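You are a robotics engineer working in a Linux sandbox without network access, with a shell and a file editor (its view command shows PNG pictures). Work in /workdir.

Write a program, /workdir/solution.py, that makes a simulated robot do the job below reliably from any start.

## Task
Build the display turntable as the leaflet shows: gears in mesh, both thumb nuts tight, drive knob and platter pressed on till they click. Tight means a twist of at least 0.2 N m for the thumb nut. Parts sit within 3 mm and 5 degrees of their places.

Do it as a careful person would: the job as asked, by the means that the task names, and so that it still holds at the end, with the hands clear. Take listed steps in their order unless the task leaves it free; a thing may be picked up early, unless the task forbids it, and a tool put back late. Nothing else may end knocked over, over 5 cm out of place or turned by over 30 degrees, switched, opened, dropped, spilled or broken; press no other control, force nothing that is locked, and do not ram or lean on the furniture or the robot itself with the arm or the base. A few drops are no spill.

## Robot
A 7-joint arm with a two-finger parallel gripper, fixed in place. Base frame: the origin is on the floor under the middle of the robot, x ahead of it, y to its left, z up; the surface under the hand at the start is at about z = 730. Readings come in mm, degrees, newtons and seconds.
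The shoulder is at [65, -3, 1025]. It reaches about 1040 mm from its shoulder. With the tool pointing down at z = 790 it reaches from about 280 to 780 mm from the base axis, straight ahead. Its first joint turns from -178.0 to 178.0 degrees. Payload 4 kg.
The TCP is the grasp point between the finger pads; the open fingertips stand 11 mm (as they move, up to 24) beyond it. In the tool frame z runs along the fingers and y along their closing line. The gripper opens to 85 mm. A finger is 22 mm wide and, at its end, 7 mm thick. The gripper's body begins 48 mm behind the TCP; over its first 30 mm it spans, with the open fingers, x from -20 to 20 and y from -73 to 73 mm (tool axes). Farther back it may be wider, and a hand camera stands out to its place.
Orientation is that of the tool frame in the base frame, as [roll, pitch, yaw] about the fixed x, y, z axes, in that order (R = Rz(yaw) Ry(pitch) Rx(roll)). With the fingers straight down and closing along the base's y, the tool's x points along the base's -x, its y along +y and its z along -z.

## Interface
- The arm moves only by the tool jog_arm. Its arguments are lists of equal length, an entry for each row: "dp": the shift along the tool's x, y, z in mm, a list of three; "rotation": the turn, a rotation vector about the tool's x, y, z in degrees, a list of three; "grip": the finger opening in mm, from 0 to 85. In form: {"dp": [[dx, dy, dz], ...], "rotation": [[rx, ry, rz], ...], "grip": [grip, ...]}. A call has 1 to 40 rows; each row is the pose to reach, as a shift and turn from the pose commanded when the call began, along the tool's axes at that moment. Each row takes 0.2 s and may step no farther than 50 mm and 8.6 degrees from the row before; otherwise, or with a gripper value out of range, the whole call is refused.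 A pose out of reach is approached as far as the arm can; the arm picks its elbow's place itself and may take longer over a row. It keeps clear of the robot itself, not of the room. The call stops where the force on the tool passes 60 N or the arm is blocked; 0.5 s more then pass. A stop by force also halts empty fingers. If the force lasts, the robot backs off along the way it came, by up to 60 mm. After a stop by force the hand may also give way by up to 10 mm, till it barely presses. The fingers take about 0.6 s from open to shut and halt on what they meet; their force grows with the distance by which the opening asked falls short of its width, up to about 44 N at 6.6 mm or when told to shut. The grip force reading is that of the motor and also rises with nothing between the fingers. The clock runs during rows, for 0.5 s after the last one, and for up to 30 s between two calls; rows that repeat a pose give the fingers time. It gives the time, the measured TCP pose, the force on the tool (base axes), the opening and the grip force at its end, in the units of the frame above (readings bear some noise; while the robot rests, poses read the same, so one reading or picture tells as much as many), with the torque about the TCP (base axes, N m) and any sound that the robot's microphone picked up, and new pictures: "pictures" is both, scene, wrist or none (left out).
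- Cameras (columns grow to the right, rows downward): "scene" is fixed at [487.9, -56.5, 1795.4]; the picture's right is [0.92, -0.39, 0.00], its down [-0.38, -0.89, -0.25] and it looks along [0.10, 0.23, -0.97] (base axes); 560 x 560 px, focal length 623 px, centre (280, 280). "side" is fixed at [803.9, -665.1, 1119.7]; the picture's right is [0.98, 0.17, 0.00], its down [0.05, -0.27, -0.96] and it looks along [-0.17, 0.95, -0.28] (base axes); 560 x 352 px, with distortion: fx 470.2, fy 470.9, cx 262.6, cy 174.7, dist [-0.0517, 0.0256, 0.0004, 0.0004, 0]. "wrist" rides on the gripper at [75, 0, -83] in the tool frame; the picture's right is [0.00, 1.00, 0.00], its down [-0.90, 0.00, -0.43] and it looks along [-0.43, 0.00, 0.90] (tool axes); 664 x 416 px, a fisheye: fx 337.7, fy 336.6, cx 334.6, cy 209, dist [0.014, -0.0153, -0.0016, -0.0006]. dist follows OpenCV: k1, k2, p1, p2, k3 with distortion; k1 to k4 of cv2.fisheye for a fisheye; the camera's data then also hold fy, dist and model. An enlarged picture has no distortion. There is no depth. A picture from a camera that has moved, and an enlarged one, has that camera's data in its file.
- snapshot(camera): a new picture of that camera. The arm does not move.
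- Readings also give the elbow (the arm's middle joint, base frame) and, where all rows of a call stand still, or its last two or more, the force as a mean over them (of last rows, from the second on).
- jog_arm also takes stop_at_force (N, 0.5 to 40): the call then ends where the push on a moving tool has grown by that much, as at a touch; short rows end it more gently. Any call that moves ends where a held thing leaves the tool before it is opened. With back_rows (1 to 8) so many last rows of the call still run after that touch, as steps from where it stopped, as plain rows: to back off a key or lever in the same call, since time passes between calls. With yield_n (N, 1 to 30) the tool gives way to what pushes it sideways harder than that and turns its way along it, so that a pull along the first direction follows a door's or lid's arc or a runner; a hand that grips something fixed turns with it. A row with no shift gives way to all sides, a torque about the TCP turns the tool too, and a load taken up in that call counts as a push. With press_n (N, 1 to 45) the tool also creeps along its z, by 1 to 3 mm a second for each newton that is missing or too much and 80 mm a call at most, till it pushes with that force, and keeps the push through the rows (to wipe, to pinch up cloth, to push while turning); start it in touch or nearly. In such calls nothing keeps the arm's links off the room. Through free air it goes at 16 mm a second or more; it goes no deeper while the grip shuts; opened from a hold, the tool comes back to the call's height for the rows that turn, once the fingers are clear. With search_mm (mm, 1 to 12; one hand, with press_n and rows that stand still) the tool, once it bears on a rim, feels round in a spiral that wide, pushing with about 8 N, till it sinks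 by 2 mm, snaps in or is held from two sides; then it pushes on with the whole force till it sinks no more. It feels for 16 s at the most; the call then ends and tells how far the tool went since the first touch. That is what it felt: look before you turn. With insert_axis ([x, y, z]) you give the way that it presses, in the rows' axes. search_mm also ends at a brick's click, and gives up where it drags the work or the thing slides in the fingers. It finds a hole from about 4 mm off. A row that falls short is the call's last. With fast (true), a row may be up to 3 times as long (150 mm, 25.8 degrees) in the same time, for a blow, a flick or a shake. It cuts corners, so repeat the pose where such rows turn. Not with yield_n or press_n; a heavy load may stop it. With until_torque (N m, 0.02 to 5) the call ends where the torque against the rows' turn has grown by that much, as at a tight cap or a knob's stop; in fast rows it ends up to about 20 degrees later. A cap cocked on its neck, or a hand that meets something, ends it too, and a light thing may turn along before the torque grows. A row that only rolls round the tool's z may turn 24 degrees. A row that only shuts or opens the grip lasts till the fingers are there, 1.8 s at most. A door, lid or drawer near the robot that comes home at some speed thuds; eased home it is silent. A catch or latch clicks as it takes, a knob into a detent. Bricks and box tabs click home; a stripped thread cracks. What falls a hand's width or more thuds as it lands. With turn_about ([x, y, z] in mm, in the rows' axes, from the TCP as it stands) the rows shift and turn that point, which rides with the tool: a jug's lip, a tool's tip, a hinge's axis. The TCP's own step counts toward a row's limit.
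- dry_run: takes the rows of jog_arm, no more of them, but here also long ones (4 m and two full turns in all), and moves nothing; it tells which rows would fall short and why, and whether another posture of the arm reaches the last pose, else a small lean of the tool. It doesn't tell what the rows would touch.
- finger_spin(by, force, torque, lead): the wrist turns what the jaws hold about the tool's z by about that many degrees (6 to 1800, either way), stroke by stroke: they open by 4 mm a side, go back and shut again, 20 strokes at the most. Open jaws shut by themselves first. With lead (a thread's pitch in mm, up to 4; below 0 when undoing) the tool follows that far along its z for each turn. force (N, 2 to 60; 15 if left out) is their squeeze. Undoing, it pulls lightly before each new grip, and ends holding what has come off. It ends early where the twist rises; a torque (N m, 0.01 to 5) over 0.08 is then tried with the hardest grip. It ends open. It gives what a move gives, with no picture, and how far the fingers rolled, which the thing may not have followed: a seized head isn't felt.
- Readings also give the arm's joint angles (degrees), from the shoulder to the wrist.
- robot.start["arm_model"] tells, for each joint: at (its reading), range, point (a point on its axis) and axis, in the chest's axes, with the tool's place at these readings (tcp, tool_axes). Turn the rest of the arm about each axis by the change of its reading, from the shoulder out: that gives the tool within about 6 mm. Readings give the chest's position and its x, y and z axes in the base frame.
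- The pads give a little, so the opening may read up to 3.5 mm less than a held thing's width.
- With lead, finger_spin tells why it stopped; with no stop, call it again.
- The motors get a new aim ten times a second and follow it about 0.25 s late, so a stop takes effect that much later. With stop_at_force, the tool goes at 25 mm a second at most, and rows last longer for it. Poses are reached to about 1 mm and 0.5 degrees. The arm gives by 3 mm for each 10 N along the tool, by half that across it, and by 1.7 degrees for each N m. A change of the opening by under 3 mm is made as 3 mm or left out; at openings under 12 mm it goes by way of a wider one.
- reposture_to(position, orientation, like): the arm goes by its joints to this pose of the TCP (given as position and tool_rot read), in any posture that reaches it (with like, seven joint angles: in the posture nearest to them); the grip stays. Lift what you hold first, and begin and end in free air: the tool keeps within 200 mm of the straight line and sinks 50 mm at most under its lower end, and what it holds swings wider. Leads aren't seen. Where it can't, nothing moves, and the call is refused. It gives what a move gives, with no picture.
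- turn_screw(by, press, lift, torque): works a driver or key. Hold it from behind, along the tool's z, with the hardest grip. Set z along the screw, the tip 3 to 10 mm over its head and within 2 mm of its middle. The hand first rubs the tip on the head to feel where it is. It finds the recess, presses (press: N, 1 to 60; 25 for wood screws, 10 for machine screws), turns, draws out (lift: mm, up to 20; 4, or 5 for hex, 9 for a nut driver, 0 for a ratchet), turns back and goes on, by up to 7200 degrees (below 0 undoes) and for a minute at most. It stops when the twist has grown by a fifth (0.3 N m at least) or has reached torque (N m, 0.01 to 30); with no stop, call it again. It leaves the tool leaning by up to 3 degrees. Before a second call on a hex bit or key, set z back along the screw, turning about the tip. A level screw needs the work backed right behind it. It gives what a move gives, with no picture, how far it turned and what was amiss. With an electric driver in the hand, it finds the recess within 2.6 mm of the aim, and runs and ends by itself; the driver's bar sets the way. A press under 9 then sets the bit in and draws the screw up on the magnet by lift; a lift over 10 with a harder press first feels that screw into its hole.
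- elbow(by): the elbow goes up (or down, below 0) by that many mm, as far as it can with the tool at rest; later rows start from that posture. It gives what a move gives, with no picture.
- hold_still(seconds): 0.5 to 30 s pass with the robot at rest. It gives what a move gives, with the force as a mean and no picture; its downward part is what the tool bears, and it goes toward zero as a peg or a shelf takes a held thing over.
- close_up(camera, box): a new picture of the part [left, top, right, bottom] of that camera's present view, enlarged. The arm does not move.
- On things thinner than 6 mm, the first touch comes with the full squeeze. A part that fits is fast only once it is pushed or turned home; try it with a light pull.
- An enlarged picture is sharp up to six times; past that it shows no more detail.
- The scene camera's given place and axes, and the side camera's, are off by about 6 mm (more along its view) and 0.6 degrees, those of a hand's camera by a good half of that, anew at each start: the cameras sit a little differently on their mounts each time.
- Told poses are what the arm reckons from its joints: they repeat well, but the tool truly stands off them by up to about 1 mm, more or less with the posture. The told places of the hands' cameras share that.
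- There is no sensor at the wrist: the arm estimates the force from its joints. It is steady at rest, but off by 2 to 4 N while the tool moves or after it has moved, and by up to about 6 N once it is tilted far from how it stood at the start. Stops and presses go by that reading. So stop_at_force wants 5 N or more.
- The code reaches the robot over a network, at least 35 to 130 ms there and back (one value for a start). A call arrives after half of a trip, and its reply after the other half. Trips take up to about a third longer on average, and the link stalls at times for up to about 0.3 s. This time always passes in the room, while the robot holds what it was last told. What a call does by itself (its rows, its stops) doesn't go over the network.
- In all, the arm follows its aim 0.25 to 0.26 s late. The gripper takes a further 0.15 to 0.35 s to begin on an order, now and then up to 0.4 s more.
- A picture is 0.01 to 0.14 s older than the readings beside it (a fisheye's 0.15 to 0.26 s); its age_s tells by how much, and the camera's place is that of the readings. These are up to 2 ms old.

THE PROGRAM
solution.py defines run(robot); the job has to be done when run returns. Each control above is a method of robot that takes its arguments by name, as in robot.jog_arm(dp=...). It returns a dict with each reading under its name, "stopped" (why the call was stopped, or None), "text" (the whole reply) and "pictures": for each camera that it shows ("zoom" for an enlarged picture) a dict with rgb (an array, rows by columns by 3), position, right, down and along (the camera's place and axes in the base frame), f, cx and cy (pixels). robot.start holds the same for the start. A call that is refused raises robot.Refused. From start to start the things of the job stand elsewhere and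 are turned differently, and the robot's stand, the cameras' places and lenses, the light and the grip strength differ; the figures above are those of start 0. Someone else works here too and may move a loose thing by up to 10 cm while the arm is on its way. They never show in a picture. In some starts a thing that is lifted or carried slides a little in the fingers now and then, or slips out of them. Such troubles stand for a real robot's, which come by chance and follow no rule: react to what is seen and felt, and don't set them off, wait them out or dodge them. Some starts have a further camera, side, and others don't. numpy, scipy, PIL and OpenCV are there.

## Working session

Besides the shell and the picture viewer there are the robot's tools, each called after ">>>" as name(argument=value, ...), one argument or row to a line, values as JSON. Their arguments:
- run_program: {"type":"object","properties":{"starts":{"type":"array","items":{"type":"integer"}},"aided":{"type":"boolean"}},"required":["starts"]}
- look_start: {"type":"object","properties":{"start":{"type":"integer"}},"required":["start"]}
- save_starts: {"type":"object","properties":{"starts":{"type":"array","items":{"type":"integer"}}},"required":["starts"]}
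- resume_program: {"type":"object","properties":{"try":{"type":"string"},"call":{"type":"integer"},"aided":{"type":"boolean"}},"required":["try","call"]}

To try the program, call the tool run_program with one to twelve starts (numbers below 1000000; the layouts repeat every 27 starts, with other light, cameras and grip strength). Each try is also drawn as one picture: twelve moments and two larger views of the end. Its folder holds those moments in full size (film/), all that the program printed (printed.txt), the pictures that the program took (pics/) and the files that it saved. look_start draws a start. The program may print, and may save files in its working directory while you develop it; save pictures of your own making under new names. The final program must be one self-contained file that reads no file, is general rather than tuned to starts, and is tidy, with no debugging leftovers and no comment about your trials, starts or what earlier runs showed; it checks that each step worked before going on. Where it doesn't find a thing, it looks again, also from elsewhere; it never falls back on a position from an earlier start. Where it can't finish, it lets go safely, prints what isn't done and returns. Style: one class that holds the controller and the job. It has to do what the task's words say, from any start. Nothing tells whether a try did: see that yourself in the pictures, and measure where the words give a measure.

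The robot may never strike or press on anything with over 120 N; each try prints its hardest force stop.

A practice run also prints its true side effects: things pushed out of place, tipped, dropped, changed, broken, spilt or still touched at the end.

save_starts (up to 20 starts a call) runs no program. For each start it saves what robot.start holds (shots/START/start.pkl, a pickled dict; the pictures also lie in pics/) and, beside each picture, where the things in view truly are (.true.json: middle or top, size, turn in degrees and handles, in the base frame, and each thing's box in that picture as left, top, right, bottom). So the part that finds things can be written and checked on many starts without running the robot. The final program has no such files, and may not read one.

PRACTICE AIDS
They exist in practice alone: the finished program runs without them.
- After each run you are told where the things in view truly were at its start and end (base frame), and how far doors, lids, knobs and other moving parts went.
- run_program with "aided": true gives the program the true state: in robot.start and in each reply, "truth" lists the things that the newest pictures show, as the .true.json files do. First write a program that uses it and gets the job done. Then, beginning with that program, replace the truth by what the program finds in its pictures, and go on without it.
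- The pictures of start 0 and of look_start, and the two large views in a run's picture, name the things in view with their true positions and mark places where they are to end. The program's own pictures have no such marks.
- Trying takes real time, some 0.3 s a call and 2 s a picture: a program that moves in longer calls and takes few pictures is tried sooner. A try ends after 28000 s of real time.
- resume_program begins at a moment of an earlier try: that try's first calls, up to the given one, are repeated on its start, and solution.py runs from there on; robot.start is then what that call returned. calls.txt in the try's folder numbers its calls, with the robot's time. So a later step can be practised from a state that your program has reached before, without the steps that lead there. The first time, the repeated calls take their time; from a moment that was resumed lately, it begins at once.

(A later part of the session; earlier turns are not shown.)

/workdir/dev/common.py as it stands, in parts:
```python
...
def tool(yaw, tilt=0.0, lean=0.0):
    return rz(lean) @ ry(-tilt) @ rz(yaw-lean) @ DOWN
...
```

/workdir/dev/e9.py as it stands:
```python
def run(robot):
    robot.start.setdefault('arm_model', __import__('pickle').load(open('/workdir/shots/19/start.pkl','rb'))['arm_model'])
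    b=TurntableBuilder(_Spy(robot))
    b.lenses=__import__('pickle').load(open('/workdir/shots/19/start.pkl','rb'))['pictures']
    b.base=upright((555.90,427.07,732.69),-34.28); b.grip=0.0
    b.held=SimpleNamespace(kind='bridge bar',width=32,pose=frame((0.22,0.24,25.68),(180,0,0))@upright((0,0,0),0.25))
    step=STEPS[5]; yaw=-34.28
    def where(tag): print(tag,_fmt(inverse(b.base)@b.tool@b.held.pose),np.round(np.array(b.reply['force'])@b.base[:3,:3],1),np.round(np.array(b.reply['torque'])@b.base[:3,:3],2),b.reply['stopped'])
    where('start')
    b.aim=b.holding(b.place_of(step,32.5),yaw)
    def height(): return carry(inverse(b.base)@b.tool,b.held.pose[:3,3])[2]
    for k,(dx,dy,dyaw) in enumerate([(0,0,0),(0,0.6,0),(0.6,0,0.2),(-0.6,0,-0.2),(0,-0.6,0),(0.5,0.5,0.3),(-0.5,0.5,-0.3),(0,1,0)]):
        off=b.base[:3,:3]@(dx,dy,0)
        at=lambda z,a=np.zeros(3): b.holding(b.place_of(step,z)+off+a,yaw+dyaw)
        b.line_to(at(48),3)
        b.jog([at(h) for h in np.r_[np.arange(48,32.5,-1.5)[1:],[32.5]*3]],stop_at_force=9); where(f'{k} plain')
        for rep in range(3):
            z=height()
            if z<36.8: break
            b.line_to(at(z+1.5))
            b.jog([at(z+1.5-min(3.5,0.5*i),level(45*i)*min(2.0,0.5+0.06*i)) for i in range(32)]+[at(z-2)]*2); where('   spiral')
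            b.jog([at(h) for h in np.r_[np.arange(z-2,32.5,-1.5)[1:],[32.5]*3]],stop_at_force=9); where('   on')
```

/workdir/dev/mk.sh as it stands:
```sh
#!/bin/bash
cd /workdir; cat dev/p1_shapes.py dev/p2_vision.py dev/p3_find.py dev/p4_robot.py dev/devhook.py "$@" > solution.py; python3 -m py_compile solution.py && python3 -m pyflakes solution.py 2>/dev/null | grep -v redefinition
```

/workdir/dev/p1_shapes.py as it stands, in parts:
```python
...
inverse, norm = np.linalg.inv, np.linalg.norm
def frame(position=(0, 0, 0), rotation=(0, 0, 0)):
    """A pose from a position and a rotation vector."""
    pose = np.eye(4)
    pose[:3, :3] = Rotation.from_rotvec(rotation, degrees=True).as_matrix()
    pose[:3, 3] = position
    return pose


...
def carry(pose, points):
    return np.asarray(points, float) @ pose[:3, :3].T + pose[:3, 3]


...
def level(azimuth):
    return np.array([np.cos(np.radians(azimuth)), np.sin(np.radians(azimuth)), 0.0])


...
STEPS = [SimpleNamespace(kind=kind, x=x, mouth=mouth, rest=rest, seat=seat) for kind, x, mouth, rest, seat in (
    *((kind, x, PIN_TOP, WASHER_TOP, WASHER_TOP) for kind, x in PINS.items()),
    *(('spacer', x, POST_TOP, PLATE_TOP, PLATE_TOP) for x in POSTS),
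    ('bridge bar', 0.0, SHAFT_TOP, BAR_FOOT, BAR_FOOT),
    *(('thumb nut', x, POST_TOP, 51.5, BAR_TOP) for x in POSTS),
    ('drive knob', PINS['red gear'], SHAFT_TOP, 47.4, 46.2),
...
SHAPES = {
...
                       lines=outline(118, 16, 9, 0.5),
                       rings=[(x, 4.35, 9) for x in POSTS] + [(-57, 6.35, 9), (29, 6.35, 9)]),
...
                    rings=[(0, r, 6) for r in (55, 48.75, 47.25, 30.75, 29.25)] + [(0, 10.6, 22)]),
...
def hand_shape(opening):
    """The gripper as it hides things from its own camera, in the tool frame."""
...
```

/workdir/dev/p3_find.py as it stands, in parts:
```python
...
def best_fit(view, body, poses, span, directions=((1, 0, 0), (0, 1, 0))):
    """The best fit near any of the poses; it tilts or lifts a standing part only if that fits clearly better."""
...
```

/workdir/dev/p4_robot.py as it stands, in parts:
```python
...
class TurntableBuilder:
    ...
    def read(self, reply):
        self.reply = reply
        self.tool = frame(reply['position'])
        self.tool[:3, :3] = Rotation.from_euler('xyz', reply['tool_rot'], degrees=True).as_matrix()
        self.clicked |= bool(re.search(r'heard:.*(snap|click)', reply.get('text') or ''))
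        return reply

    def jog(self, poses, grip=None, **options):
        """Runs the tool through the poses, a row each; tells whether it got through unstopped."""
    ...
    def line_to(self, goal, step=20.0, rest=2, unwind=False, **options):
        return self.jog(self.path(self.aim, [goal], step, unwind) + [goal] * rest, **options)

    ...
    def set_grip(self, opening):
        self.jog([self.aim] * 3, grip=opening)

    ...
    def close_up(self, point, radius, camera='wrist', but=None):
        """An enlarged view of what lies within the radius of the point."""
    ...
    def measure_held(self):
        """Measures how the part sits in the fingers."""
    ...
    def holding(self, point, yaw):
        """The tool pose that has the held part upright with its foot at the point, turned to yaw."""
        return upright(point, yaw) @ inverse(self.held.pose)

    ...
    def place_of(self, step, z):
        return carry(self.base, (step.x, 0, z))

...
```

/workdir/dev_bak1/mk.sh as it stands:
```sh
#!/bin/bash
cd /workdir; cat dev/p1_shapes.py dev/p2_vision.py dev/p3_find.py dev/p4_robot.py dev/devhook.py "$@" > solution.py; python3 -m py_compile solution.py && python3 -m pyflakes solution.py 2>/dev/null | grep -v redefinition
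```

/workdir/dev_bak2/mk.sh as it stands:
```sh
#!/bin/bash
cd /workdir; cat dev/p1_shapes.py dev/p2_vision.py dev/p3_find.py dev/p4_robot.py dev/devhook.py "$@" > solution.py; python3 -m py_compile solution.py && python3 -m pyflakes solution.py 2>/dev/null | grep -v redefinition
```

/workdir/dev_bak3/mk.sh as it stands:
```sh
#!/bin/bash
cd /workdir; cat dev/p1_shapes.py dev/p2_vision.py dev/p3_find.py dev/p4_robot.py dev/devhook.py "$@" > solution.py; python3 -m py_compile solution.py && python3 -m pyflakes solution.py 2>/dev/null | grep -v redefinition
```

>>> resume_program(
  try="019_start19",
  call=175,
)

```text
start 19: the program ran to its end; ended at 521 s after 67 calls; force stops 0; side effects: tt bridge is still touched; picture: runs/021_start19/film.png
truly, at the start (base frame, mm): turntable base middle [557.0, 427.0, 760.0], turned -35.0 degrees; red gear middle [254.0, 545.0, 754.0], turned 170.0 degrees; yellow gear middle [434.0, 612.0, 742.0], turned -130.0 degrees; white gear middle [345.0, 592.0, 754.0], turned 39.0 degrees; bridge bar middle [478.0, 336.0, 736.0], turned -49.0 degrees; spacer middle [471.0, 252.0, 743.0], turned -153.0 degrees; spacer middle [404.0, 536.0, 743.0], turned 82.0 degrees; model mount middle [889.0, 331.0, 765.0], turned 3.0 degrees; thumb nut middle [604.0, 168.0, 738.0], turned -98.0 degrees; thumb nut middle [830.0, 315.0, 738.0], turned 40.0 degrees; drive knob middle [668.0, 143.0, 742.0], turned 11.0 degrees; platter middle [723.0, 242.0, 743.0], turned -31.0 degrees
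truly, at the end (base frame, mm): turntable base middle [557.0, 427.0, 760.0], turned -35.0 degrees; red gear middle [510.0, 460.0, 768.0], turned 93.0 degrees; yellow gear middle [539.0, 439.0, 756.0], turned 151.0 degrees; white gear middle [580.0, 411.0, 768.0], turned 30.0 degrees; bridge bar middle [557.0, 428.0, 776.0], turned -35.0 degrees; spacer middle [472.0, 486.0, 755.0], turned -173.0 degrees; spacer middle [641.0, 369.0, 755.0], turned 79.0 degrees; model mount middle [889.0, 331.0, 765.0], turned 3.0 degrees; thumb nut middle [604.0, 168.0, 738.0], turned -98.0 degrees; thumb nut middle [830.0, 315.0, 738.0], turned 40.0 degrees; drive knob middle [668.0, 143.0, 742.0], turned 11.0 degrees; platter middle [723.0, 242.0, 743.0], turned -31.0 degrees; leaflet middle [709.0, 540.0, 865.0], turned -45.0 degrees; yellow plug middle [292.0, 766.0, 736.0], turned -45.0 degrees
 -0.37] None
   on (0.60 0.19 38.13 | yaw 0.23 tip -0.10 -0.10) [-1.5 -3.2  9.5] [-0.24 -0.11 -0.42] None
   spiral (0.44 0.08 38.13 | yaw 0.33 tip -0.10 -0.10) [-1.5 -0.9  4.2] [-0.14 -0.15 -0.29] None
   on (0.38 0.16 38.13 | yaw 0.33 tip -0.10 -0.10) [-2.1 -3.1  9.7] [-0.21 -0.15 -0.34] None
6 plain (-0.23 0.61 42.53 | yaw -0.17 tip 0.50 -0.00) [-1.4 -0.2  0.6] [ 0.08 -0.39 -0.13] stopped in row 9: the force on the tool changed by as much as was asked; the commanded pose now lies on the row's line, as far along as the tool got
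   spiral (-0.51 0.70 42.53 | yaw -0.37 tip -0.30 -0.10) [ 0.6 -0.8  3.1] [ 0.09  0.17 -0.24] None
   on (-0.49 0.52 42.63 | yaw -0.27 tip -0.40 0.00) [ 0.3 -0.6  0.5] [ 0.06  0.09 -0.21] stopped in row 6: the force on the tool changed by as much as was asked; the commanded pose now lies on the row's line, as far along as the tool got
   spiral (-0.58 -0.16 42.33 | yaw -0.27 tip -0.30 0.10) [-0.5 -1.4  3.3] [ 0.06 -0.26 -0.17] None
   on (-0.50 -0.15 42.43 | yaw -0.37 tip -0.30 0.20) [-0.4 -0.4  0.4] [ 0.06 -0.24 -0.2 ] stopped in row 6: the force on the tool changed by as much as was asked; the commanded pose now lies on the row's line, as far along as the tool got
   spiral (-0.42 1.00 42.53 | yaw -0.27 tip -0.20 0.00) [-0.9 -1.3  3.6] [-0.06 -0.45 -0.13] None
   on (-0.47 0.72 42.53 | yaw -0.27 tip -0.20 0.00) [-0.4 -0.8  0.6] [-0.04 -0.24 -0.19] stopped in row 6: the force on the tool changed by as much as was asked; the commanded pose now lies on the row's line, as far along as the tool got
7 plain (-0.61 0.89 42.83 | yaw -0.27 tip -0.00 -0.20) [-1.8 -1.8  0.9] [-0.01 -0.3   0.05] stopped in row 8: the force on the tool changed by as much as was asked; the commanded pose now lies on the row's line, as far along as the tool got
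   spiral (0.64 0.82 41.63 | yaw 0.03 tip -0.20 0.10) [-2.6 -2.8  3.1] [ 0.01 -0.65 -0.27] None
   on (0.19 0.85 37.83 | yaw 0.03 tip -0.30 0.10) [-2.8 -0.8  1.3] [ 0.13 -0.47 -0.17] stopped in row 8: the force on the tool changed by as much as was asked; the commanded pose now lies on the row's line, as far along as the tool got
   spiral (0.64 0.91 38.03 | yaw 0.03 tip -0.20 -0.10) [-2.8 -2.3  4. ] [ 0.01 -0.59 -0.13] None
   on (0.64 0.91 38.03 | yaw 0.03 tip -0.20 -0.10) [-3.1 -4.1  8.2] [-0.03 -0.56 -0.12] None
   spiral (0.79 0.80 37.93 | yaw 0.03 tip -0.10 -0.10) [-2.7 -2.4  3.7] [ 0.09 -0.53 -0.14] None
   on (0.79 0.80 37.93 | yaw 0.03 tip -0.10 -0.10) [-3.2 -4.1  7.9] [ 0.02 -0.49 -0.13] None
```

```bash
cd /workdir && cut -c1-112 runs/021_start19/printed.txt; ls runs/020_start19/pics runs/021_start19/film
```

```text
start (-0.18 0.43 39.23 | yaw 0.13 tip -0.40 -0.40) [-1.7 -2.7  8.3] [-0.15 -0.43 -0.26] None
0 plain (-0.07 -0.05 43.63 | yaw 0.23 tip 0.30 -0.30) [-0.4 -0.4 -1.3] [ 0.09 -0.29 -0.06] stopped in row 8: the
   spiral (-0.20 -0.23 41.73 | yaw 0.13 tip -0.10 -0.10) [-1.2  0.5 -1.1] [ 0.06 -0.18 -0.16] None
   on (0.08 0.06 34.63 | yaw 0.23 tip 0.40 -0.00) [-0.4 -0.8  3. ] [ 0.06  0.18 -0.22] None
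1 plain (0.06 0.85 39.33 | yaw 0.03 tip -0.70 -0.10) [-1.7 -0.8  1.1] [-0.08 -0.5  -0.05] stopped in row 11: the
   spiral (-0.12 -0.13 37.13 | yaw 0.13 tip 0.60 -0.00) [ 0.4 -0.6  0.6] [ 0.01 -0.05 -0.07] None
   on (-0.20 0.42 34.33 | yaw 0.03 tip 1.00 -0.00) [ 0.8 -1.7  3.2] [-0.11  0.08 -0.11] None
2 plain (-0.05 0.08 34.23 | yaw 0.13 tip 1.00 -0.10) [-0.7 -1.1  3.4] [-0.    0.17 -0.04] None
3 plain (-0.27 0.40 43.13 | yaw 0.13 tip 0.80 -0.20) [ 1.9 -0.6  1. ] [ 0.04 -0.04 -0.13] stopped in row 8: the 
   spiral (-0.52 -0.67 43.23 | yaw -0.27 tip 0.00 0.20) [3.  0.4 4.1] [-0.14  0.23 -0.09] None
   on (-0.46 -0.71 43.23 | yaw -0.27 tip 0.00 0.10) [ 2.  -0.2  1.6] [-0.15 -0.02 -0.11] stopped in row 5: the f
   spiral (-0.38 -0.08 43.03 | yaw -0.27 tip -0.20 0.30) [ 1.8 -2.4  4.7] [-0.04  0.11 -0.13] None
   on (-0.30 0.43 43.03 | yaw -0.17 tip -0.20 0.10) [ 0.9 -0.8  1.8] [-0.   -0.06 -0.14] stopped in row 6: the f
   spiral (-0.35 -0.66 43.03 | yaw -0.27 tip -0.20 0.30) [ 1.1 -2.5  4.3] [ 0.05 -0.23 -0.04] None
   on (-0.38 -0.08 43.03 | yaw -0.27 tip -0.20 0.30) [ 1.7 -1.9  1.6] [ 0.04 -0.22 -0.16] stopped in row 6: the 
4 plain (-0.37 -0.67 43.13 | yaw -0.27 tip -0.20 0.00) [ 1.4 -1.   0.9] [ 0.01 -0.24 -0.13] stopped in row 9: th
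   spiral (-0.33 -0.16 43.03 | yaw 0.03 tip -0.10 -0.20) [ 1.  -1.8  3.8] [ 0.16 -0.27 -0.27] None
   on (-0.36 -0.16 43.03 | yaw 0.03 tip -0.10 -0.50) [ 1.3 -1.4  1. ] [ 0.13 -0.03 -0.16] stopped in row 6: the 
   spiral (-0.14 -0.84 41.63 | yaw -0.07 tip 0.90 0.39) [0.4 1.5 2.5] [ 0.23  0.07 -0.3 ] None
   on (0.12 -0.30 38.73 | yaw 0.23 tip 1.00 0.20) [-0.6 -1.3  9.6] [ 0.13  0.04 -0.07] None
   spiral (-0.06 -0.69 38.63 | yaw 0.03 tip 0.90 0.20) [0.5 1.7 4. ] [-0.04  0.01 -0.25] None
   on (-0.17 -0.53 38.43 | yaw 0.03 tip 0.90 0.20) [ 0.  -0.7  9.4] [-0.08  0.05 -0.22] None
5 plain (0.25 0.29 38.13 | yaw 0.23 tip 0.00 0.30) [-1.1 -0.3  1.9] [-0.03 -0.17 -0.12] stopped in row 13: the f
   spiral (0.38 0.12 38.13 | yaw 0.33 tip -0.10 -0.00) [-1.3 -2.3  4.6] [-0.09  0.   -0.42] None
   on (0.38 0.16 38.13 | yaw 0.23 tip -0.10 -0.10) [-1.4 -3.3  9.6] [-0.13  0.05 -0.43] None
   spiral (0.58 0.06 38.23 | yaw 0.33 tip -0.10 -0.10) [-0.9 -1.   3.8] [-0.15 -0.13 -0.37] None
   on (0.60 0.19 38.13 | yaw 0.23 tip -0.10 -0.10) [-1.5 -3.2  9.5] [-0.24 -0.11 -0.42] None
   spiral (0.44 0.08 38.13 | yaw 0.33 tip -0.10 -0.10) [-1.5 -0.9  4.2] [-0.14 -0.15 -0.29] None
   on (0.38 0.16 38.13 | yaw 0.33 tip -0.10 -0.10) [-2.1 -3.1  9.7] [-0.21 -0.15 -0.34] None
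6 plain (-0.23 0.61 42.53 | yaw -0.17 tip 0.50 -0.00) [-1.4 -0.2  0.6] [ 0.08 -0.39 -0.13] stopped in row 9: the
   spiral (-0.51 0.70 42.53 | yaw -0.37 tip -0.30 -0.10) [ 0.6 -0.8  3.1] [ 0.09  0.17 -0.24] None
   on (-0.49 0.52 42.63 | yaw -0.27 tip -0.40 0.00) [ 0.3 -0.6  0.5] [ 0.06  0.09 -0.21] stopped in row 6: the f
   spiral (-0.58 -0.16 42.33 | yaw -0.27 tip -0.30 0.10) [-0.5 -1.4  3.3] [ 0.06 -0.26 -0.17] None
   on (-0.50 -0.15 42.43 | yaw -0.37 tip -0.30 0.20) [-0.4 -0.4  0.4] [ 0.06 -0.24 -0.2 ] stopped in row 6: the 
   spiral (-0.42 1.00 42.53 | yaw -0.27 tip -0.20 0.00) [-0.9 -1.3  3.6] [-0.06 -0.45 -0.13] None
   on (-0.47 0.72 42.53 | yaw -0.27 tip -0.20 0.00) [-0.4 -0.8  0.6] [-0.04 -0.24 -0.19] stopped in row 6: the f
7 plain (-0.61 0.89 42.83 | yaw -0.27 tip -0.00 -0.20) [-1.8 -1.8  0.9] [-0.01 -0.3   0.05] stopped in row 8: th
   spiral (0.64 0.82 41.63 | yaw 0.03 tip -0.20 0.10) [-2.6 -2.8  3.1] [ 0.01 -0.65 -0.27] None
   on (0.19 0.85 37.83 | yaw 0.03 tip -0.30 0.10) [-2.8 -0.8  1.3] [ 0.13 -0.47 -0.17] stopped in row 8: the for
   spiral (0.64 0.91 38.03 | yaw 0.03 tip -0.20 -0.10) [-2.8 -2.3  4. ] [ 0.01 -0.59 -0.13] None
   on (0.64 0.91 38.03 | yaw 0.03 tip -0.20 -0.10) [-3.1 -4.1  8.2] [-0.03 -0.56 -0.12] None
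   spiral (0.79 0.80 37.93 | yaw 0.03 tip -0.10 -0.10) [-2.7 -2.4  3.7] [ 0.09 -0.53 -0.14] None
   on (0.79 0.80 37.93 | yaw 0.03 tip -0.10 -0.10) [-3.2 -4.1  7.9] [ 0.02 -0.49 -0.13] None
runs/020_start19/pics:
210_wrist.json
210_wrist.png

runs/021_start19/film:
00_303s.png
01_322s.png
02_339s.png
03_358s.png
04_378s.png
05_403s.png
06_403s.png
07_429s.png
08_453s.png
09_478s.png
10_510s.png
11_521s.png
```

```bash
cd /workdir && python3 - <<'E'
s=open('dev/e9.py').read()
s=s[:s.index("    b.aim=b.holding")]+'''    b.aim=b.holding(b.place_of(step,32.5),yaw)
    b.corrections['wrist']=frame((0.70,5.65,3.45),(0.01,0.09,-0.45)); b.mat=b.base; b.fitted=STEPS[:5]
    def height(): return carry(inverse(b.base)@b.tool,b.held.pose[:3,3])[2]
    for name in ('yaw','wide','search','release'):
      res=[]
      for k,(dx,dy,dyaw) in enumerate([(-0.6,0,-0.2),(0.5,0.5,0.3),(-0.5,0.5,-0.3),(0,1,0),(0,0,0.4)]):
        off=b.base[:3,:3]@(dx,dy,0)
        at=lambda z,a=np.zeros(3),t=0: b.holding(b.place_of(step,z)+off+a,yaw+dyaw+t)
        b.line_to(at(48),3); b.measure_held(); b.line_to(at(48),3)
        down=lambda z: b.jog([at(h) for h in np.r_[np.arange(z,32.5,-1.5)[1:],[32.5]*3]],stop_at_force=9)
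        down(48); zs=[height()]
        for rep in range(3):
            z=height()
            if z<36.8: break
            b.line_to(at(z+1.5))
            if name=='yaw':
                b.jog([at(z+1.5-min(3.5,0.5*i),level(45*i)*min(2.0,0.5+0.06*i),0.7*np.sin(np.radians(73*i))) for i in range(36)]+[at(z-2)]*2); down(z-2)
            if name=='wide':
                b.jog([at(z+1.5-min(3.0,0.5*i),level(40*i)*min(3.5,0.8+0.1*i)) for i in range(36)]+[at(z-1.5)]*2); down(z-1.5)
            if name=='search':
                b.jog([b.aim]*3,press_n=9,search_mm=3); b.aim=b.tool.copy(); print('   ',b.reply['text'][-200:].replace('\\n',' | '))
            if name=='release':
                b.line_to(at(z)); held=b.held; b.held=None; b.set_grip(40); b.jog([b.aim]*3)
                view=b.close_up(carry(b.tool,(35,0,30)),85); view.screens=[(hand_shape(40),b.tool)]
                seen=best_fit(view,SHAPES['bridge bar'],[b.base@frame((0,0,h)) for h in (35,37,39.5,42,44)],2)
                h=carry(inverse(b.base),seen.pose[:3,3])[2]; b.line_to(at(h)); b.held=held; b.set_grip(0)
            zs.append(height())
        res.append(' '.join(f'{z:.1f}' for z in zs))
      print(name,res)
'''
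open('dev/e9.py','w').write(s)
E
dev/mk.sh dev/e9.py
```

```text
(no output)
```

>>> resume_program(
  try="019_start19",
  call=175,
)

```text
start 19: the program crashed; ended at 628 s after 129 calls; force stops 0; side effects: none; picture: runs/022_start19/film.png
truly, at the start (base frame, mm): turntable base middle [557.0, 427.0, 760.0], turned -35.0 degrees; red gear middle [254.0, 545.0, 754.0], turned 170.0 degrees; yellow gear middle [434.0, 612.0, 742.0], turned -130.0 degrees; white gear middle [345.0, 592.0, 754.0], turned 39.0 degrees; bridge bar middle [478.0, 336.0, 736.0], turned -49.0 degrees; spacer middle [471.0, 252.0, 743.0], turned -153.0 degrees; spacer middle [404.0, 536.0, 743.0], turned 82.0 degrees; model mount middle [889.0, 331.0, 765.0], turned 3.0 degrees; thumb nut middle [604.0, 168.0, 738.0], turned -98.0 degrees; thumb nut middle [830.0, 315.0, 738.0], turned 40.0 degrees; drive knob middle [668.0, 143.0, 742.0], turned 11.0 degrees; platter middle [723.0, 242.0, 743.0], turned -31.0 degrees
truly, at the end (base frame, mm): turntable base middle [557.0, 427.0, 760.0], turned -35.0 degrees; red gear middle [510.0, 460.0, 768.0], turned 93.0 degrees; yellow gear middle [539.0, 439.0, 756.0], turned 151.0 degrees; white gear middle [580.0, 411.0, 768.0], turned 30.0 degrees; bridge bar middle [557.0, 427.0, 771.0], turned -35.0 degrees; spacer middle [472.0, 486.0, 755.0], turned -174.0 degrees; spacer middle [641.0, 369.0, 755.0], turned 78.0 degrees; model mount middle [889.0, 331.0, 765.0], turned 3.0 degrees; thumb nut middle [604.0, 168.0, 738.0], turned -98.0 degrees; thumb nut middle [830.0, 315.0, 738.0], turned 40.0 degrees; drive knob middle [668.0, 143.0, 742.0], turned 11.0 degrees; platter middle [723.0, 242.0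, 743.0], turned -31.0 degrees; leaflet middle [709.0, 540.0, 865.0], turned -45.0 degrees; yellow plug middle [292.0, 766.0, 736.0], turned -45.0 degrees
start (-0.18 0.43 39.23 | yaw 0.13 tip -0.40 -0.40) [-1.7 -2.7  8.3] [-0.15 -0.43 -0.26] None
yaw ['44.1 44.1 44.1 44.2', '43.9 35.1', '43.8 43.5 43.5 43.5', '44.0 43.9 43.9 43.9', '38.6 36.3']
wide ['44.0 34.9', '43.8 34.6', '44.1 35.0', '43.3 35.0', '38.9 35.5']
    .0, 0.0, 1024.8] | chest axes: [[1.0, 0.0001, 0.0], [-0.0001, 1.0, 0.0], [0.0, 0.0, 1.0]] | stopped in row 3: it sank and bears again, or is held from two sides; the commanded pose is now the measured one
    on: [-0.0, 0.0, 1024.8] | chest axes: [[1.0, 0.0, 0.0], [0.0, 1.0, 0.0], [0.0, 0.0, 1.0]] | stopped in row 3: it sank and bears again, or is held from two sides; the commanded pose is now the measured one
    on: [-0.0, 0.0, 1024.8] | chest axes: [[1.0, 0.0, 0.0], [0.0, 1.0, 0.0], [0.0, 0.0, 1.0]] | stopped in row 3: it sank and bears again, or is held from two sides; the commanded pose is now the measured one
    on: [-0.0, 0.0, 1024.8] | chest axes: [[1.0, 0.0, 0.0], [0.0, 1.0, 0.0], [0.0, 0.0, 1.0]] | stopped in row 3: it sank and bears again, or is held from two sides; the commanded pose is now the measured one
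search ['34.0', '44.5 34.7', '44.4 34.9', '44.3 35.2', '43.7 34.8']
Traceback (most recent call last):
  File "solution.py", line 1600, in run
    h=carry(inverse(b.base),seen.pose[:3,3])[2]; b.line_to(at(h)); b.held=held; b.set_grip(0)
                                                           ~~^^^
  File "solution.py", line 1582, in <lambda>
    at=lambda z,a=np.zeros(3),t=0: b.holding(b.place_of(step,z)+off+a,yaw+dyaw+t)
                                   ~~~~~~~~~^^^^^^^^^^^^^^^^^^^^^^^^^^^^^^^^^^^^^
  File "solution.py", line 1259, in holding
    return upright(point, yaw) @ inverse(self.held.pose)
                                         ^^^^^^^^^^^^^^
AttributeError: 'NoneType' object has no attribute 'pose'
```

```bash
cd /workdir && cut -c1-250 runs/022_start19/printed.txt
```

```text
start (-0.18 0.43 39.23 | yaw 0.13 tip -0.40 -0.40) [-1.7 -2.7  8.3] [-0.15 -0.43 -0.26] None
yaw ['44.1 44.1 44.1 44.2', '43.9 35.1', '43.8 43.5 43.5 43.5', '44.0 43.9 43.9 43.9', '38.6 36.3']
wide ['44.0 34.9', '43.8 34.6', '44.1 35.0', '43.3 35.0', '38.9 35.5']
    .0, 0.0, 1024.8] | chest axes: [[1.0, 0.0001, 0.0], [-0.0001, 1.0, 0.0], [0.0, 0.0, 1.0]] | stopped in row 3: it sank and bears again, or is held from two sides; the commanded pose is now the measured one
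    on: [-0.0, 0.0, 1024.8] | chest axes: [[1.0, 0.0, 0.0], [0.0, 1.0, 0.0], [0.0, 0.0, 1.0]] | stopped in row 3: it sank and bears again, or is held from two sides; the commanded pose is now the measured one
    on: [-0.0, 0.0, 1024.8] | chest axes: [[1.0, 0.0, 0.0], [0.0, 1.0, 0.0], [0.0, 0.0, 1.0]] | stopped in row 3: it sank and bears again, or is held from two sides; the commanded pose is now the measured one
    on: [-0.0, 0.0, 1024.8] | chest axes: [[1.0, 0.0, 0.0], [0.0, 1.0, 0.0], [0.0, 0.0, 1.0]] | stopped in row 3: it sank and bears again, or is held from two sides; the commanded pose is now the measured one
search ['34.0', '44.5 34.7', '44.4 34.9', '44.3 35.2', '43.7 34.8']
Traceback (most recent call last):
  File "solution.py", line 1600, in run
    h=carry(inverse(b.base),seen.pose[:3,3])[2]; b.line_to(at(h)); b.held=held; b.set_grip(0)
                                                           ~~^^^
  File "solution.py", line 1582, in <lambda>
    at=lambda z,a=np.zeros(3),t=0: b.holding(b.place_of(step,z)+off+a,yaw+dyaw+t)
                                   ~~~~~~~~~^^^^^^^^^^^^^^^^^^^^^^^^^^^^^^^^^^^^^
  File "solution.py", line 1259, in holding
    return upright(point, yaw) @ inverse(self.held.pose)
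                                         ^^^^^^^^^^^^^^
AttributeError: 'NoneType' object has no attribute 'pose'
```

```bash
cd /workdir; ls; wc -l dev/p*.py; cat dev/mk.sh; cat dev/devhook.py
```

```text
__pycache__
dev
dev_bak1
dev_bak2
dev_bak3
pics
runs
shots
solution.py
start0
  286 dev/p1_shapes.py
  191 dev/p2_vision.py
  194 dev/p3_find.py
  863 dev/p4_robot.py
    7 dev/post.py
 1541 total
#!/bin/bash
cd /workdir; cat dev/p1_shapes.py dev/p2_vision.py dev/p3_find.py dev/p4_robot.py dev/devhook.py "$@" > solution.py; python3 -m py_compile solution.py && python3 -m pyflakes solution.py 2>/dev/null | grep -v redefinition


_LOG = open('log.txt', 'w', buffering=1)
def _fmt(x):
    if isinstance(x, SimpleNamespace) and hasattr(x, 'support'):
        return f'<{_fmt(x.pose)} sup {x.support:.2f} n {x.count}>'
    if isinstance(x, np.ndarray) and x.shape == (4, 4):
        z = x[:3, 2] * np.sign(x[2, 2])
        return f'({x[0,3]:.2f} {x[1,3]:.2f} {x[2,3]:.2f} | yaw {heading(x[:3,0]):.2f} tip {np.degrees(z[0]):.2f} {np.degrees(z[1]):.2f})'
    if isinstance(x, (float, np.floating)): return f'{x:.2f}'
    if isinstance(x, np.ndarray): return str(np.round(x.astype(float), 2 if np.abs(x).max() < 30 else 0).tolist())
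    return str(x)
_STD = ('clock','position','tool_rot','force','torque','opening','grasp_force','joint angles','elbow','chest position','chest axes','mean force',"joints allow a turn about the tool's z of",'stops so far','strokes')
class _Spy:
    def __init__(s, robot):
        s._r = robot; s.start = robot.start; s.Refused = robot.Refused; s.n = 0; s.truth = robot.start.get('truth')
    def __getattr__(s, name):
        def call(**kw):
            r = getattr(s._r, name)(**kw); s.n += 1; s.last = r.get('pictures')
            if r.get('truth'): s.truth = r['truth']
            if 'position' in r:
                extra = [l[:70] for l in r['text'].split('\n') if l.split(':')[0] not in _STD]
                opt = {k: (len(v) if k == 'dp' else v[-1] if k == 'grip' else v) for k, v in kw.items() if k != 'rotation'}
                print(f"  #{s.n} {name} {' '.join(f'{k}={_fmt(v)}' for k, v in opt.items())} -> {r['position']} F{r['force']} Tz{r['torque'][2]} w{r['opening']} q{np.round(r['joint angles']).astype(int).tolist()} t{r['clock']}", extra or '', file=_LOG)
            return r
        return call
def _note(self, *a): print(f'[{self.robot.n}]', *[_fmt(x) for x in a], file=_LOG)
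TurntableBuilder.note = _note
def run(robot):
    TurntableBuilder(_Spy(robot)).build()
```

```bash
cd /workdir; cat dev/p1_shapes.py
```

```text
"""Builds the display turntable in the order of its leaflet.

Lengths are in mm, angles in degrees and poses are 4 x 4 matrices in the robot's base frame.
Things are found and measured by fitting their outlines to the edges in the pictures.
"""
import re
from functools import cache
from itertools import islice, product
from types import SimpleNamespace

import cv2
import numpy as np
from scipy.optimize import least_squares
from scipy.spatial.transform import Rotation

# ---------------------------------------------------------------- geometry

UP = np.array([0.0, 0.0, 1.0])
inverse, norm = np.linalg.inv, np.linalg.norm


def frame(position=(0, 0, 0), rotation=(0, 0, 0)):
    """A pose from a position and a rotation vector."""
    pose = np.eye(4)
    pose[:3, :3] = Rotation.from_rotvec(rotation, degrees=True).as_matrix()
    pose[:3, 3] = position
    return pose


def upright(position, yaw=0.0):
    return frame(position, (0, 0, yaw))


def shifted(pose, by):
    return frame(by) @ pose


def carry(pose, points):
    return np.asarray(points, float) @ pose[:3, :3].T + pose[:3, 3]


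def rotation_of(pose):
    return Rotation.from_matrix(pose[:3, :3]).as_rotvec(degrees=True)


def heading(vector):
    return float(np.degrees(np.arctan2(vector[1], vector[0])))


def level(azimuth):
    return np.array([np.cos(np.radians(azimuth)), np.sin(np.radians(azimuth)), 0.0])


def unit(vectors):
    return vectors / np.maximum(norm(vectors, axis=-1, keepdims=True), 1e-9)


def wrap(angle, period=360.0):
    return (angle + period / 2) % period - period / 2


def swing(start, end):
    """The shortest rotation vector that takes one direction to another."""
    axis = np.cross(start, end)
    return unit(axis) * np.degrees(np.arctan2(norm(axis), np.dot(start, end)))


def tilt_of(pose):
    return float(norm(swing(UP, pose[:3, 2])))


def hand_pose(position, yaw, lean=(0, 0, 0)):
    """The tool pointing down with its camera towards yaw, then leant by a rotation vector."""
    return frame(position, lean) @ upright((0, 0, 0), yaw) @ frame(rotation=(180, 0, 0))


def yaw_and_lean(pose):
    lean = swing(-UP, pose[:3, 2])
    return heading((frame(rotation=-lean) @ pose)[:3, 0]), lean


def lean_towards(azimuth, tilt):
    return level(azimuth - 90) * tilt


def lean_to_stand(pose):
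    """The lean of the hand towards its camera at which a part, so posed in the tool frame, stands upright."""
    return float(np.degrees(np.arctan2(pose[0, 2], -pose[2, 2])))


def circle(radius, count):
    angles = np.linspace(0, 2 * np.pi, count, endpoint=False)
    return radius * np.column_stack([np.cos(angles), np.sin(angles), np.zeros(count)])


def lowest(body, pose):
    return carry(pose, body.hull)[:, 2].min()


def middle_of(body, pose):
    return carry(pose, UP * body.height / 2)


def flipped(body, pose):
    return pose @ frame(UP * body.height, (180, 0, 0))


def distance_to(body, pose, points):
    """The distance of each point from the body's solids; below zero inside them."""
    local = carry(inverse(pose), points)
    excess = [np.column_stack([np.hypot(local[:, 0] - x, local[:, 1]) - radius,
                               np.maximum(z0 - local[:, 2], local[:, 2] - z1)])
              for x, radius, z0, z1 in body.drums]
    excess += [np.maximum(np.subtract(low, local), local - high) for low, high in body.blocks]
    return np.min([norm(np.maximum(e, 0), axis=1) + np.minimum(e.max(axis=1), 0) for e in excess], axis=0)


def hidden_by(body, pose, points, eye):
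    """Tells for each point whether the body stands between it and the eye."""
    to_body = inverse(pose)
    start = carry(to_body, points)
    ray = carry(to_body, eye) - start
    ray[np.abs(ray) < 1e-9] = 1e-9
    hidden = np.zeros(len(start), bool)
    for x, radius, z0, z1 in body.drums:
        ends = np.clip(np.sort((np.array([z0 + 0.05, z1 - 0.05]) - start[:, 2:]) / ray[:, 2:]), 0, 1)
        offset, flat = start[:, :2] - (x, 0), ray[:, :2]
        nearest = np.clip(-(offset * flat).sum(1) / (flat * flat).sum(1), ends[:, 0], ends[:, 1])
        hidden |= (ends[:, 1] > ends[:, 0]) & (norm(offset + flat * nearest[:, None], axis=1) < radius - 0.12)
    for low, high in body.blocks:
        ends = np.sort(np.stack([(np.add(low, 0.05) - start) / ray, (np.add(high, -0.05) - start) / ray]), axis=0)
        hidden |= np.maximum(ends[0].max(1), 0) < np.minimum(ends[1].min(1), 1)
    return hidden


# ---------------------------------------------------------------- the kit

POSTS = (-103.0, 103.0)
PINS = {'white gear': 29.0, 'yellow gear': -21.5, 'red gear': -57.0}
PLATE_TOP, WASHER_TOP, PIN_TOP, BAR_FOOT, BAR_TOP, POST_TOP, SHAFT_TOP = 12.0, 14.0, 30.0, 35.0, 44.0, 57.0, 58.0
THREAD_PITCH = 1.25

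# Each step: the part, its x on the base, and the heights of its foot where it meets what it goes onto,
# where it comes to rest by itself, and in the finished turntable.
STEPS = [SimpleNamespace(kind=kind, x=x, mouth=mouth, rest=rest, seat=seat) for kind, x, mouth, rest, seat in (
    *((kind, x, PIN_TOP, WASHER_TOP, WASHER_TOP) for kind, x in PINS.items()),
    *(('spacer', x, POST_TOP, PLATE_TOP, PLATE_TOP) for x in POSTS),
    ('bridge bar', 0.0, SHAFT_TOP, BAR_FOOT, BAR_FOOT),
    *(('thumb nut', x, POST_TOP, 51.5, BAR_TOP) for x in POSTS),
    ('drive knob', PINS['red gear'], SHAFT_TOP, 47.4, 46.2),
    ('platter', PINS['white gear'], SHAFT_TOP, 47.4, 46.2),
    ('model mount', PINS['white gear'], 68.2, 52.2, 52.2))]
PUSH_FITS = ('drive knob', 'platter')


def shape(drums=(), blocks=(), rings=(), walls=(), lines=(), teeth=0, **more):
    """A thing in its own frame, standing on z = 0 with everything round centred on the x axis.

    Solids: drums (x, radius, z0, z1) and blocks (low corner, high corner).
    Edges: rings (x, radius, z), walls (x, radius, z0, z1) and lines (start, end, weight).
    """
    return SimpleNamespace(drums=list(drums), blocks=list(blocks), rings=list(rings),
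                           walls=list(walls), lines=list(lines), teeth=teeth, **more)


def outline(half_x, half_y, z, weight):
    corners = [(-half_x, -half_y, z), (half_x, -half_y, z), (half_x, half_y, z), (-half_x, half_y, z)]
    return [(corners[i - 1], corners[i], weight) for i in range(4)]


def part(radius, height, grips, colour, face, topples=(), **edges):
    """A loose part.

    grips: each a width and two heights between which the fingers can hold it; it is built in by the first.
    face: the radius and height of a ring inside it that pictures show in its colour.
    topples: the tilts at which it comes to rest when it has fallen over.
    """
    body = shape(radius=radius, height=height, grips=grips, width=grips[0][0], colour=colour, topples=topples, **edges)
    body.rights_from = 0.6 * np.degrees(np.arctan2(radius, min(height / 2, 13)))
    body.core = circle(face[0], 24) + UP * face[1]
    body.hull = np.vstack([circle(r, 16) + UP * z for _, r, *ends in body.drums for z in ends]
                          + [np.linspace((low[0], y, low[2]), (high[0], y, low[2]), 15)
                             for low, high in body.blocks for y in (low[1], high[1])])
    return body


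def gear(teeth, shaft, colour, topples):
    root, tip = 1.25 * teeth - 3.125, 1.25 * teeth + 2.5
    drums = [(0, tip, 0, 6), (0, root, 6, 8), (0, 9, 8, 20)]
    rings = [(0, root, 0), (0, 3.2, 0), (0, root, 8), (0, 9, 20)]
    walls = [(0, 9, 8, 20)]
    if shaft:
        drums += [(0, 6, 20, 31.2), (0, 4.5, 31.2, 42.8)]
        rings += [(0, 6, 31.2), (0, 4.5, 42.8), (0, 3.3, 44)]
        walls += [(0, 6, 20, 31.2), (0, 4.5, 31.2, 42.8)]
    else:
        rings += [(0, 3.2, 20)]
    return part(tip, 44 if shaft else 20, [(18, 8, 20), (2 * tip, 0, 7)], colour, (root - 1.5, 6), topples,
                drums=drums, rings=rings, walls=walls, teeth=teeth)


SHAPES = {
    'bridge bar': part(119, 9, [(32, 0, 9)], 'wood', (10, 7), blocks=[((-118, -16, 0), (118, 16, 9))],
                       lines=outline(118, 16, 9, 0.5),
                       rings=[(x, 4.35, 9) for x in POSTS] + [(-57, 6.35, 9), (29, 6.35, 9)]),
    'platter': part(55, 22, [(24, 6.5, 20)], 'dark', (39, 4), drums=[(0, 55, 0, 6), (0, 12, 6, 20.5)],
                    rings=[(0, r, 6) for r in (55, 48.75, 47.25, 30.75, 29.25)] + [(0, 10.6, 22)]),
    'white gear': gear(24, True, 'white', (127,)),
    'yellow gear': gear(16, False, 'yellow', (134,)),
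    'red gear': gear(12, True, 'red', (109,)),
    'drive knob': part(18, 20, [(36, 1.5, 17)], 'blue', (13, 16), (90, 180), drums=[(0, 18, 0, 17), (0, 15, 17, 20)],
                       rings=[(0, 15, 20), (0, 18, 17), (0, 18, 0)], walls=[(0, 18, 0, 17)]),
    'model mount': part(16, 66, [(32, 2.5, 19), (8, 28, 56)], 'metal', (11, 19), (90, 103),
                        drums=[(0, 16, 0, 19), (0, 8, 19, 24), (0, 4, 24, 58), (0, 6, 58, 63)],
                        rings=[(0, 16, 19), (0, 16, 0), (0, 6, 63), (0, 3, 66)],
                        walls=[(0, 16, 0, 19), (0, 4, 26, 56)]),
    'thumb nut': part(13, 13, [(26, 1, 13)], 'metal', (9, 10), (90, 180), drums=[(0, 11, 0, 4), (0, 13, 4, 13)],
                      rings=[(0, 13, 13), (0, 4.35, 13), (0, 13.1, 4), (0, 11, 0), (0, 4.35, 0)],
                      walls=[(0, 13, 4, 13)]),
    'spacer': part(9, 23, [(18, 2, 23)], 'dark', (6.7, 19), (90,), drums=[(0, 9, 0, 23)],
                   rings=[(0, r, z) for r in (9, 4.35) for z in (0, 23)], walls=[(0, 9, 0, 23)]),
}


def assembly(steps):
    """The base with the parts of these steps on it, as one shape."""
    whole = shape([(x, 3, WASHER_TOP, PIN_TOP - 1) for x in PINS.values()]
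                  + [(x, 4, PLATE_TOP, POST_TOP - 1) for x in POSTS],
                  blocks=[((-125, -45, 0), (125, 45, 10.9))], lines=outline(124.6, 44.4, 11.1, 0.1),
                  rings=[(x, r, z) for x in PINS.values() for r, z in ((7, WASHER_TOP), (2, PIN_TOP))]
                  + [(x, 3, POST_TOP) for x in POSTS],
                  walls=[(x, 4, PLATE_TOP, POST_TOP - 4) for x in POSTS], radius=133, height=POST_TOP,
                  colour='plate', core=np.array([(x, y, 10) for x in range(-120, 121, 20) for y in (-38, 38)]))
    for step in steps:
        body, at = SHAPES[step.kind], np.array([step.x, 0, step.seat])
        whole.drums += [(x + step.x, r, z0 + step.seat, z1 + step.seat) for x, r, z0, z1 in body.drums]
        whole.walls += [(x + step.x, r, z0 + step.seat, z1 + step.seat) for x, r, z0, z1 in body.walls]
        whole.rings += [(x + step.x, r, z + step.seat) for x, r, z in body.rings]
        whole.blocks += [(at + low, at + high) for low, high in body.blocks]
        whole.lines += [(at + start, at + end, weight) for start, end, weight in body.lines]
        whole.height = max(whole.height, step.seat + body.height)
    return whole


# The mat's frame is at its middle, with y towards the wall. ROOM is the wall and the exhibits beside the mat.
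MAT_HALF, MAT_THICKNESS, BENCH_TOP = np.array([337.0, 237.0]), 2.0, 730.0
ROOM = shape(blocks=[((-2000, 243, -50), (2000, 500, 2000)), ((-1200, 55, -50), (-432, 243, 170))])

# The leaflet's frame is at the middle of its foot. Its solids, sheet and stand, lean back from there.
LEAFLET_LEAN = 27.0
LEAFLET_SOLIDS = shape(blocks=[((-210, 0.2, 0), (210, 3, 297)), ((-180, 3, -200), (180, 300, 297))])
LEAFLET_EDGES = shape(lines=[((-210, 0, 0), (210, 0, 0), 1)] + [((x, 0, 0), (x, 135, 265), 1) for x in (-210, 210)])

# ---------------------------------------------------------------- the hand

CAMERA_POSE = frame((75, 0, -83), (0, -25.5, 0)) @ upright((0, 0, 0), 90)


def finger_reach(opening):
    """How far the fingertips stand beyond the TCP; the fingers swing forward as they shut."""
    return np.sqrt(57.15 ** 2 - (opening / 2 - 5.44) ** 2) - 32.7


def hand_shape(opening):
    """The gripper as it hides things from its own camera, in the tool frame."""
    gap, tip = opening / 2, finger_reach(opening)
    blocks = [((-22, -45, -140), (22, 45, -55))]
    for low, high in (((-12, gap - 0.8, tip - 39), (12, gap + 14, tip + 1.5)),
                      ((-20, gap - 3, -60), (20, gap + 32, tip - 39))):
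        blocks += [(low, high), ((low[0], -high[1], low[2]), (high[0], -low[1], high[2]))]
    return shape(blocks=blocks)


def hand_balls(opening):
    """The hand and wrist as balls (x, y, z, radius) in the tool frame."""
    gap, tip = opening / 2, finger_reach(opening)
    side = [(x, gap + r, tip - back, r) for back, r in ((4, 4), (12, 5), (21, 6.5), (31, 7))
            for x in (r - 11, 0, 11 - r)]
    side += [(x, y, z, 13) for x in (-7, 7)
             for y, z in ((gap + 17, tip - 48), (gap / 2 + 38, tip / 2 - 60), (50 + gap / 4, -78))]
    side += [(0, 22, -76, 24), (52, 28, -148, 23)]
    middle = [(-44, 0, -97, 27), (81, 0, -95, 26), (50, 0, -115, 14)]
    middle += [(0, 0, z, 42) for z in (-115, -145, -175, -205)] + [(0, 0, z, 52) for z in (-250, -310)]
    return np.array(side + [(x, -y, z, r) for x, y, z, r in side] + middle)
```

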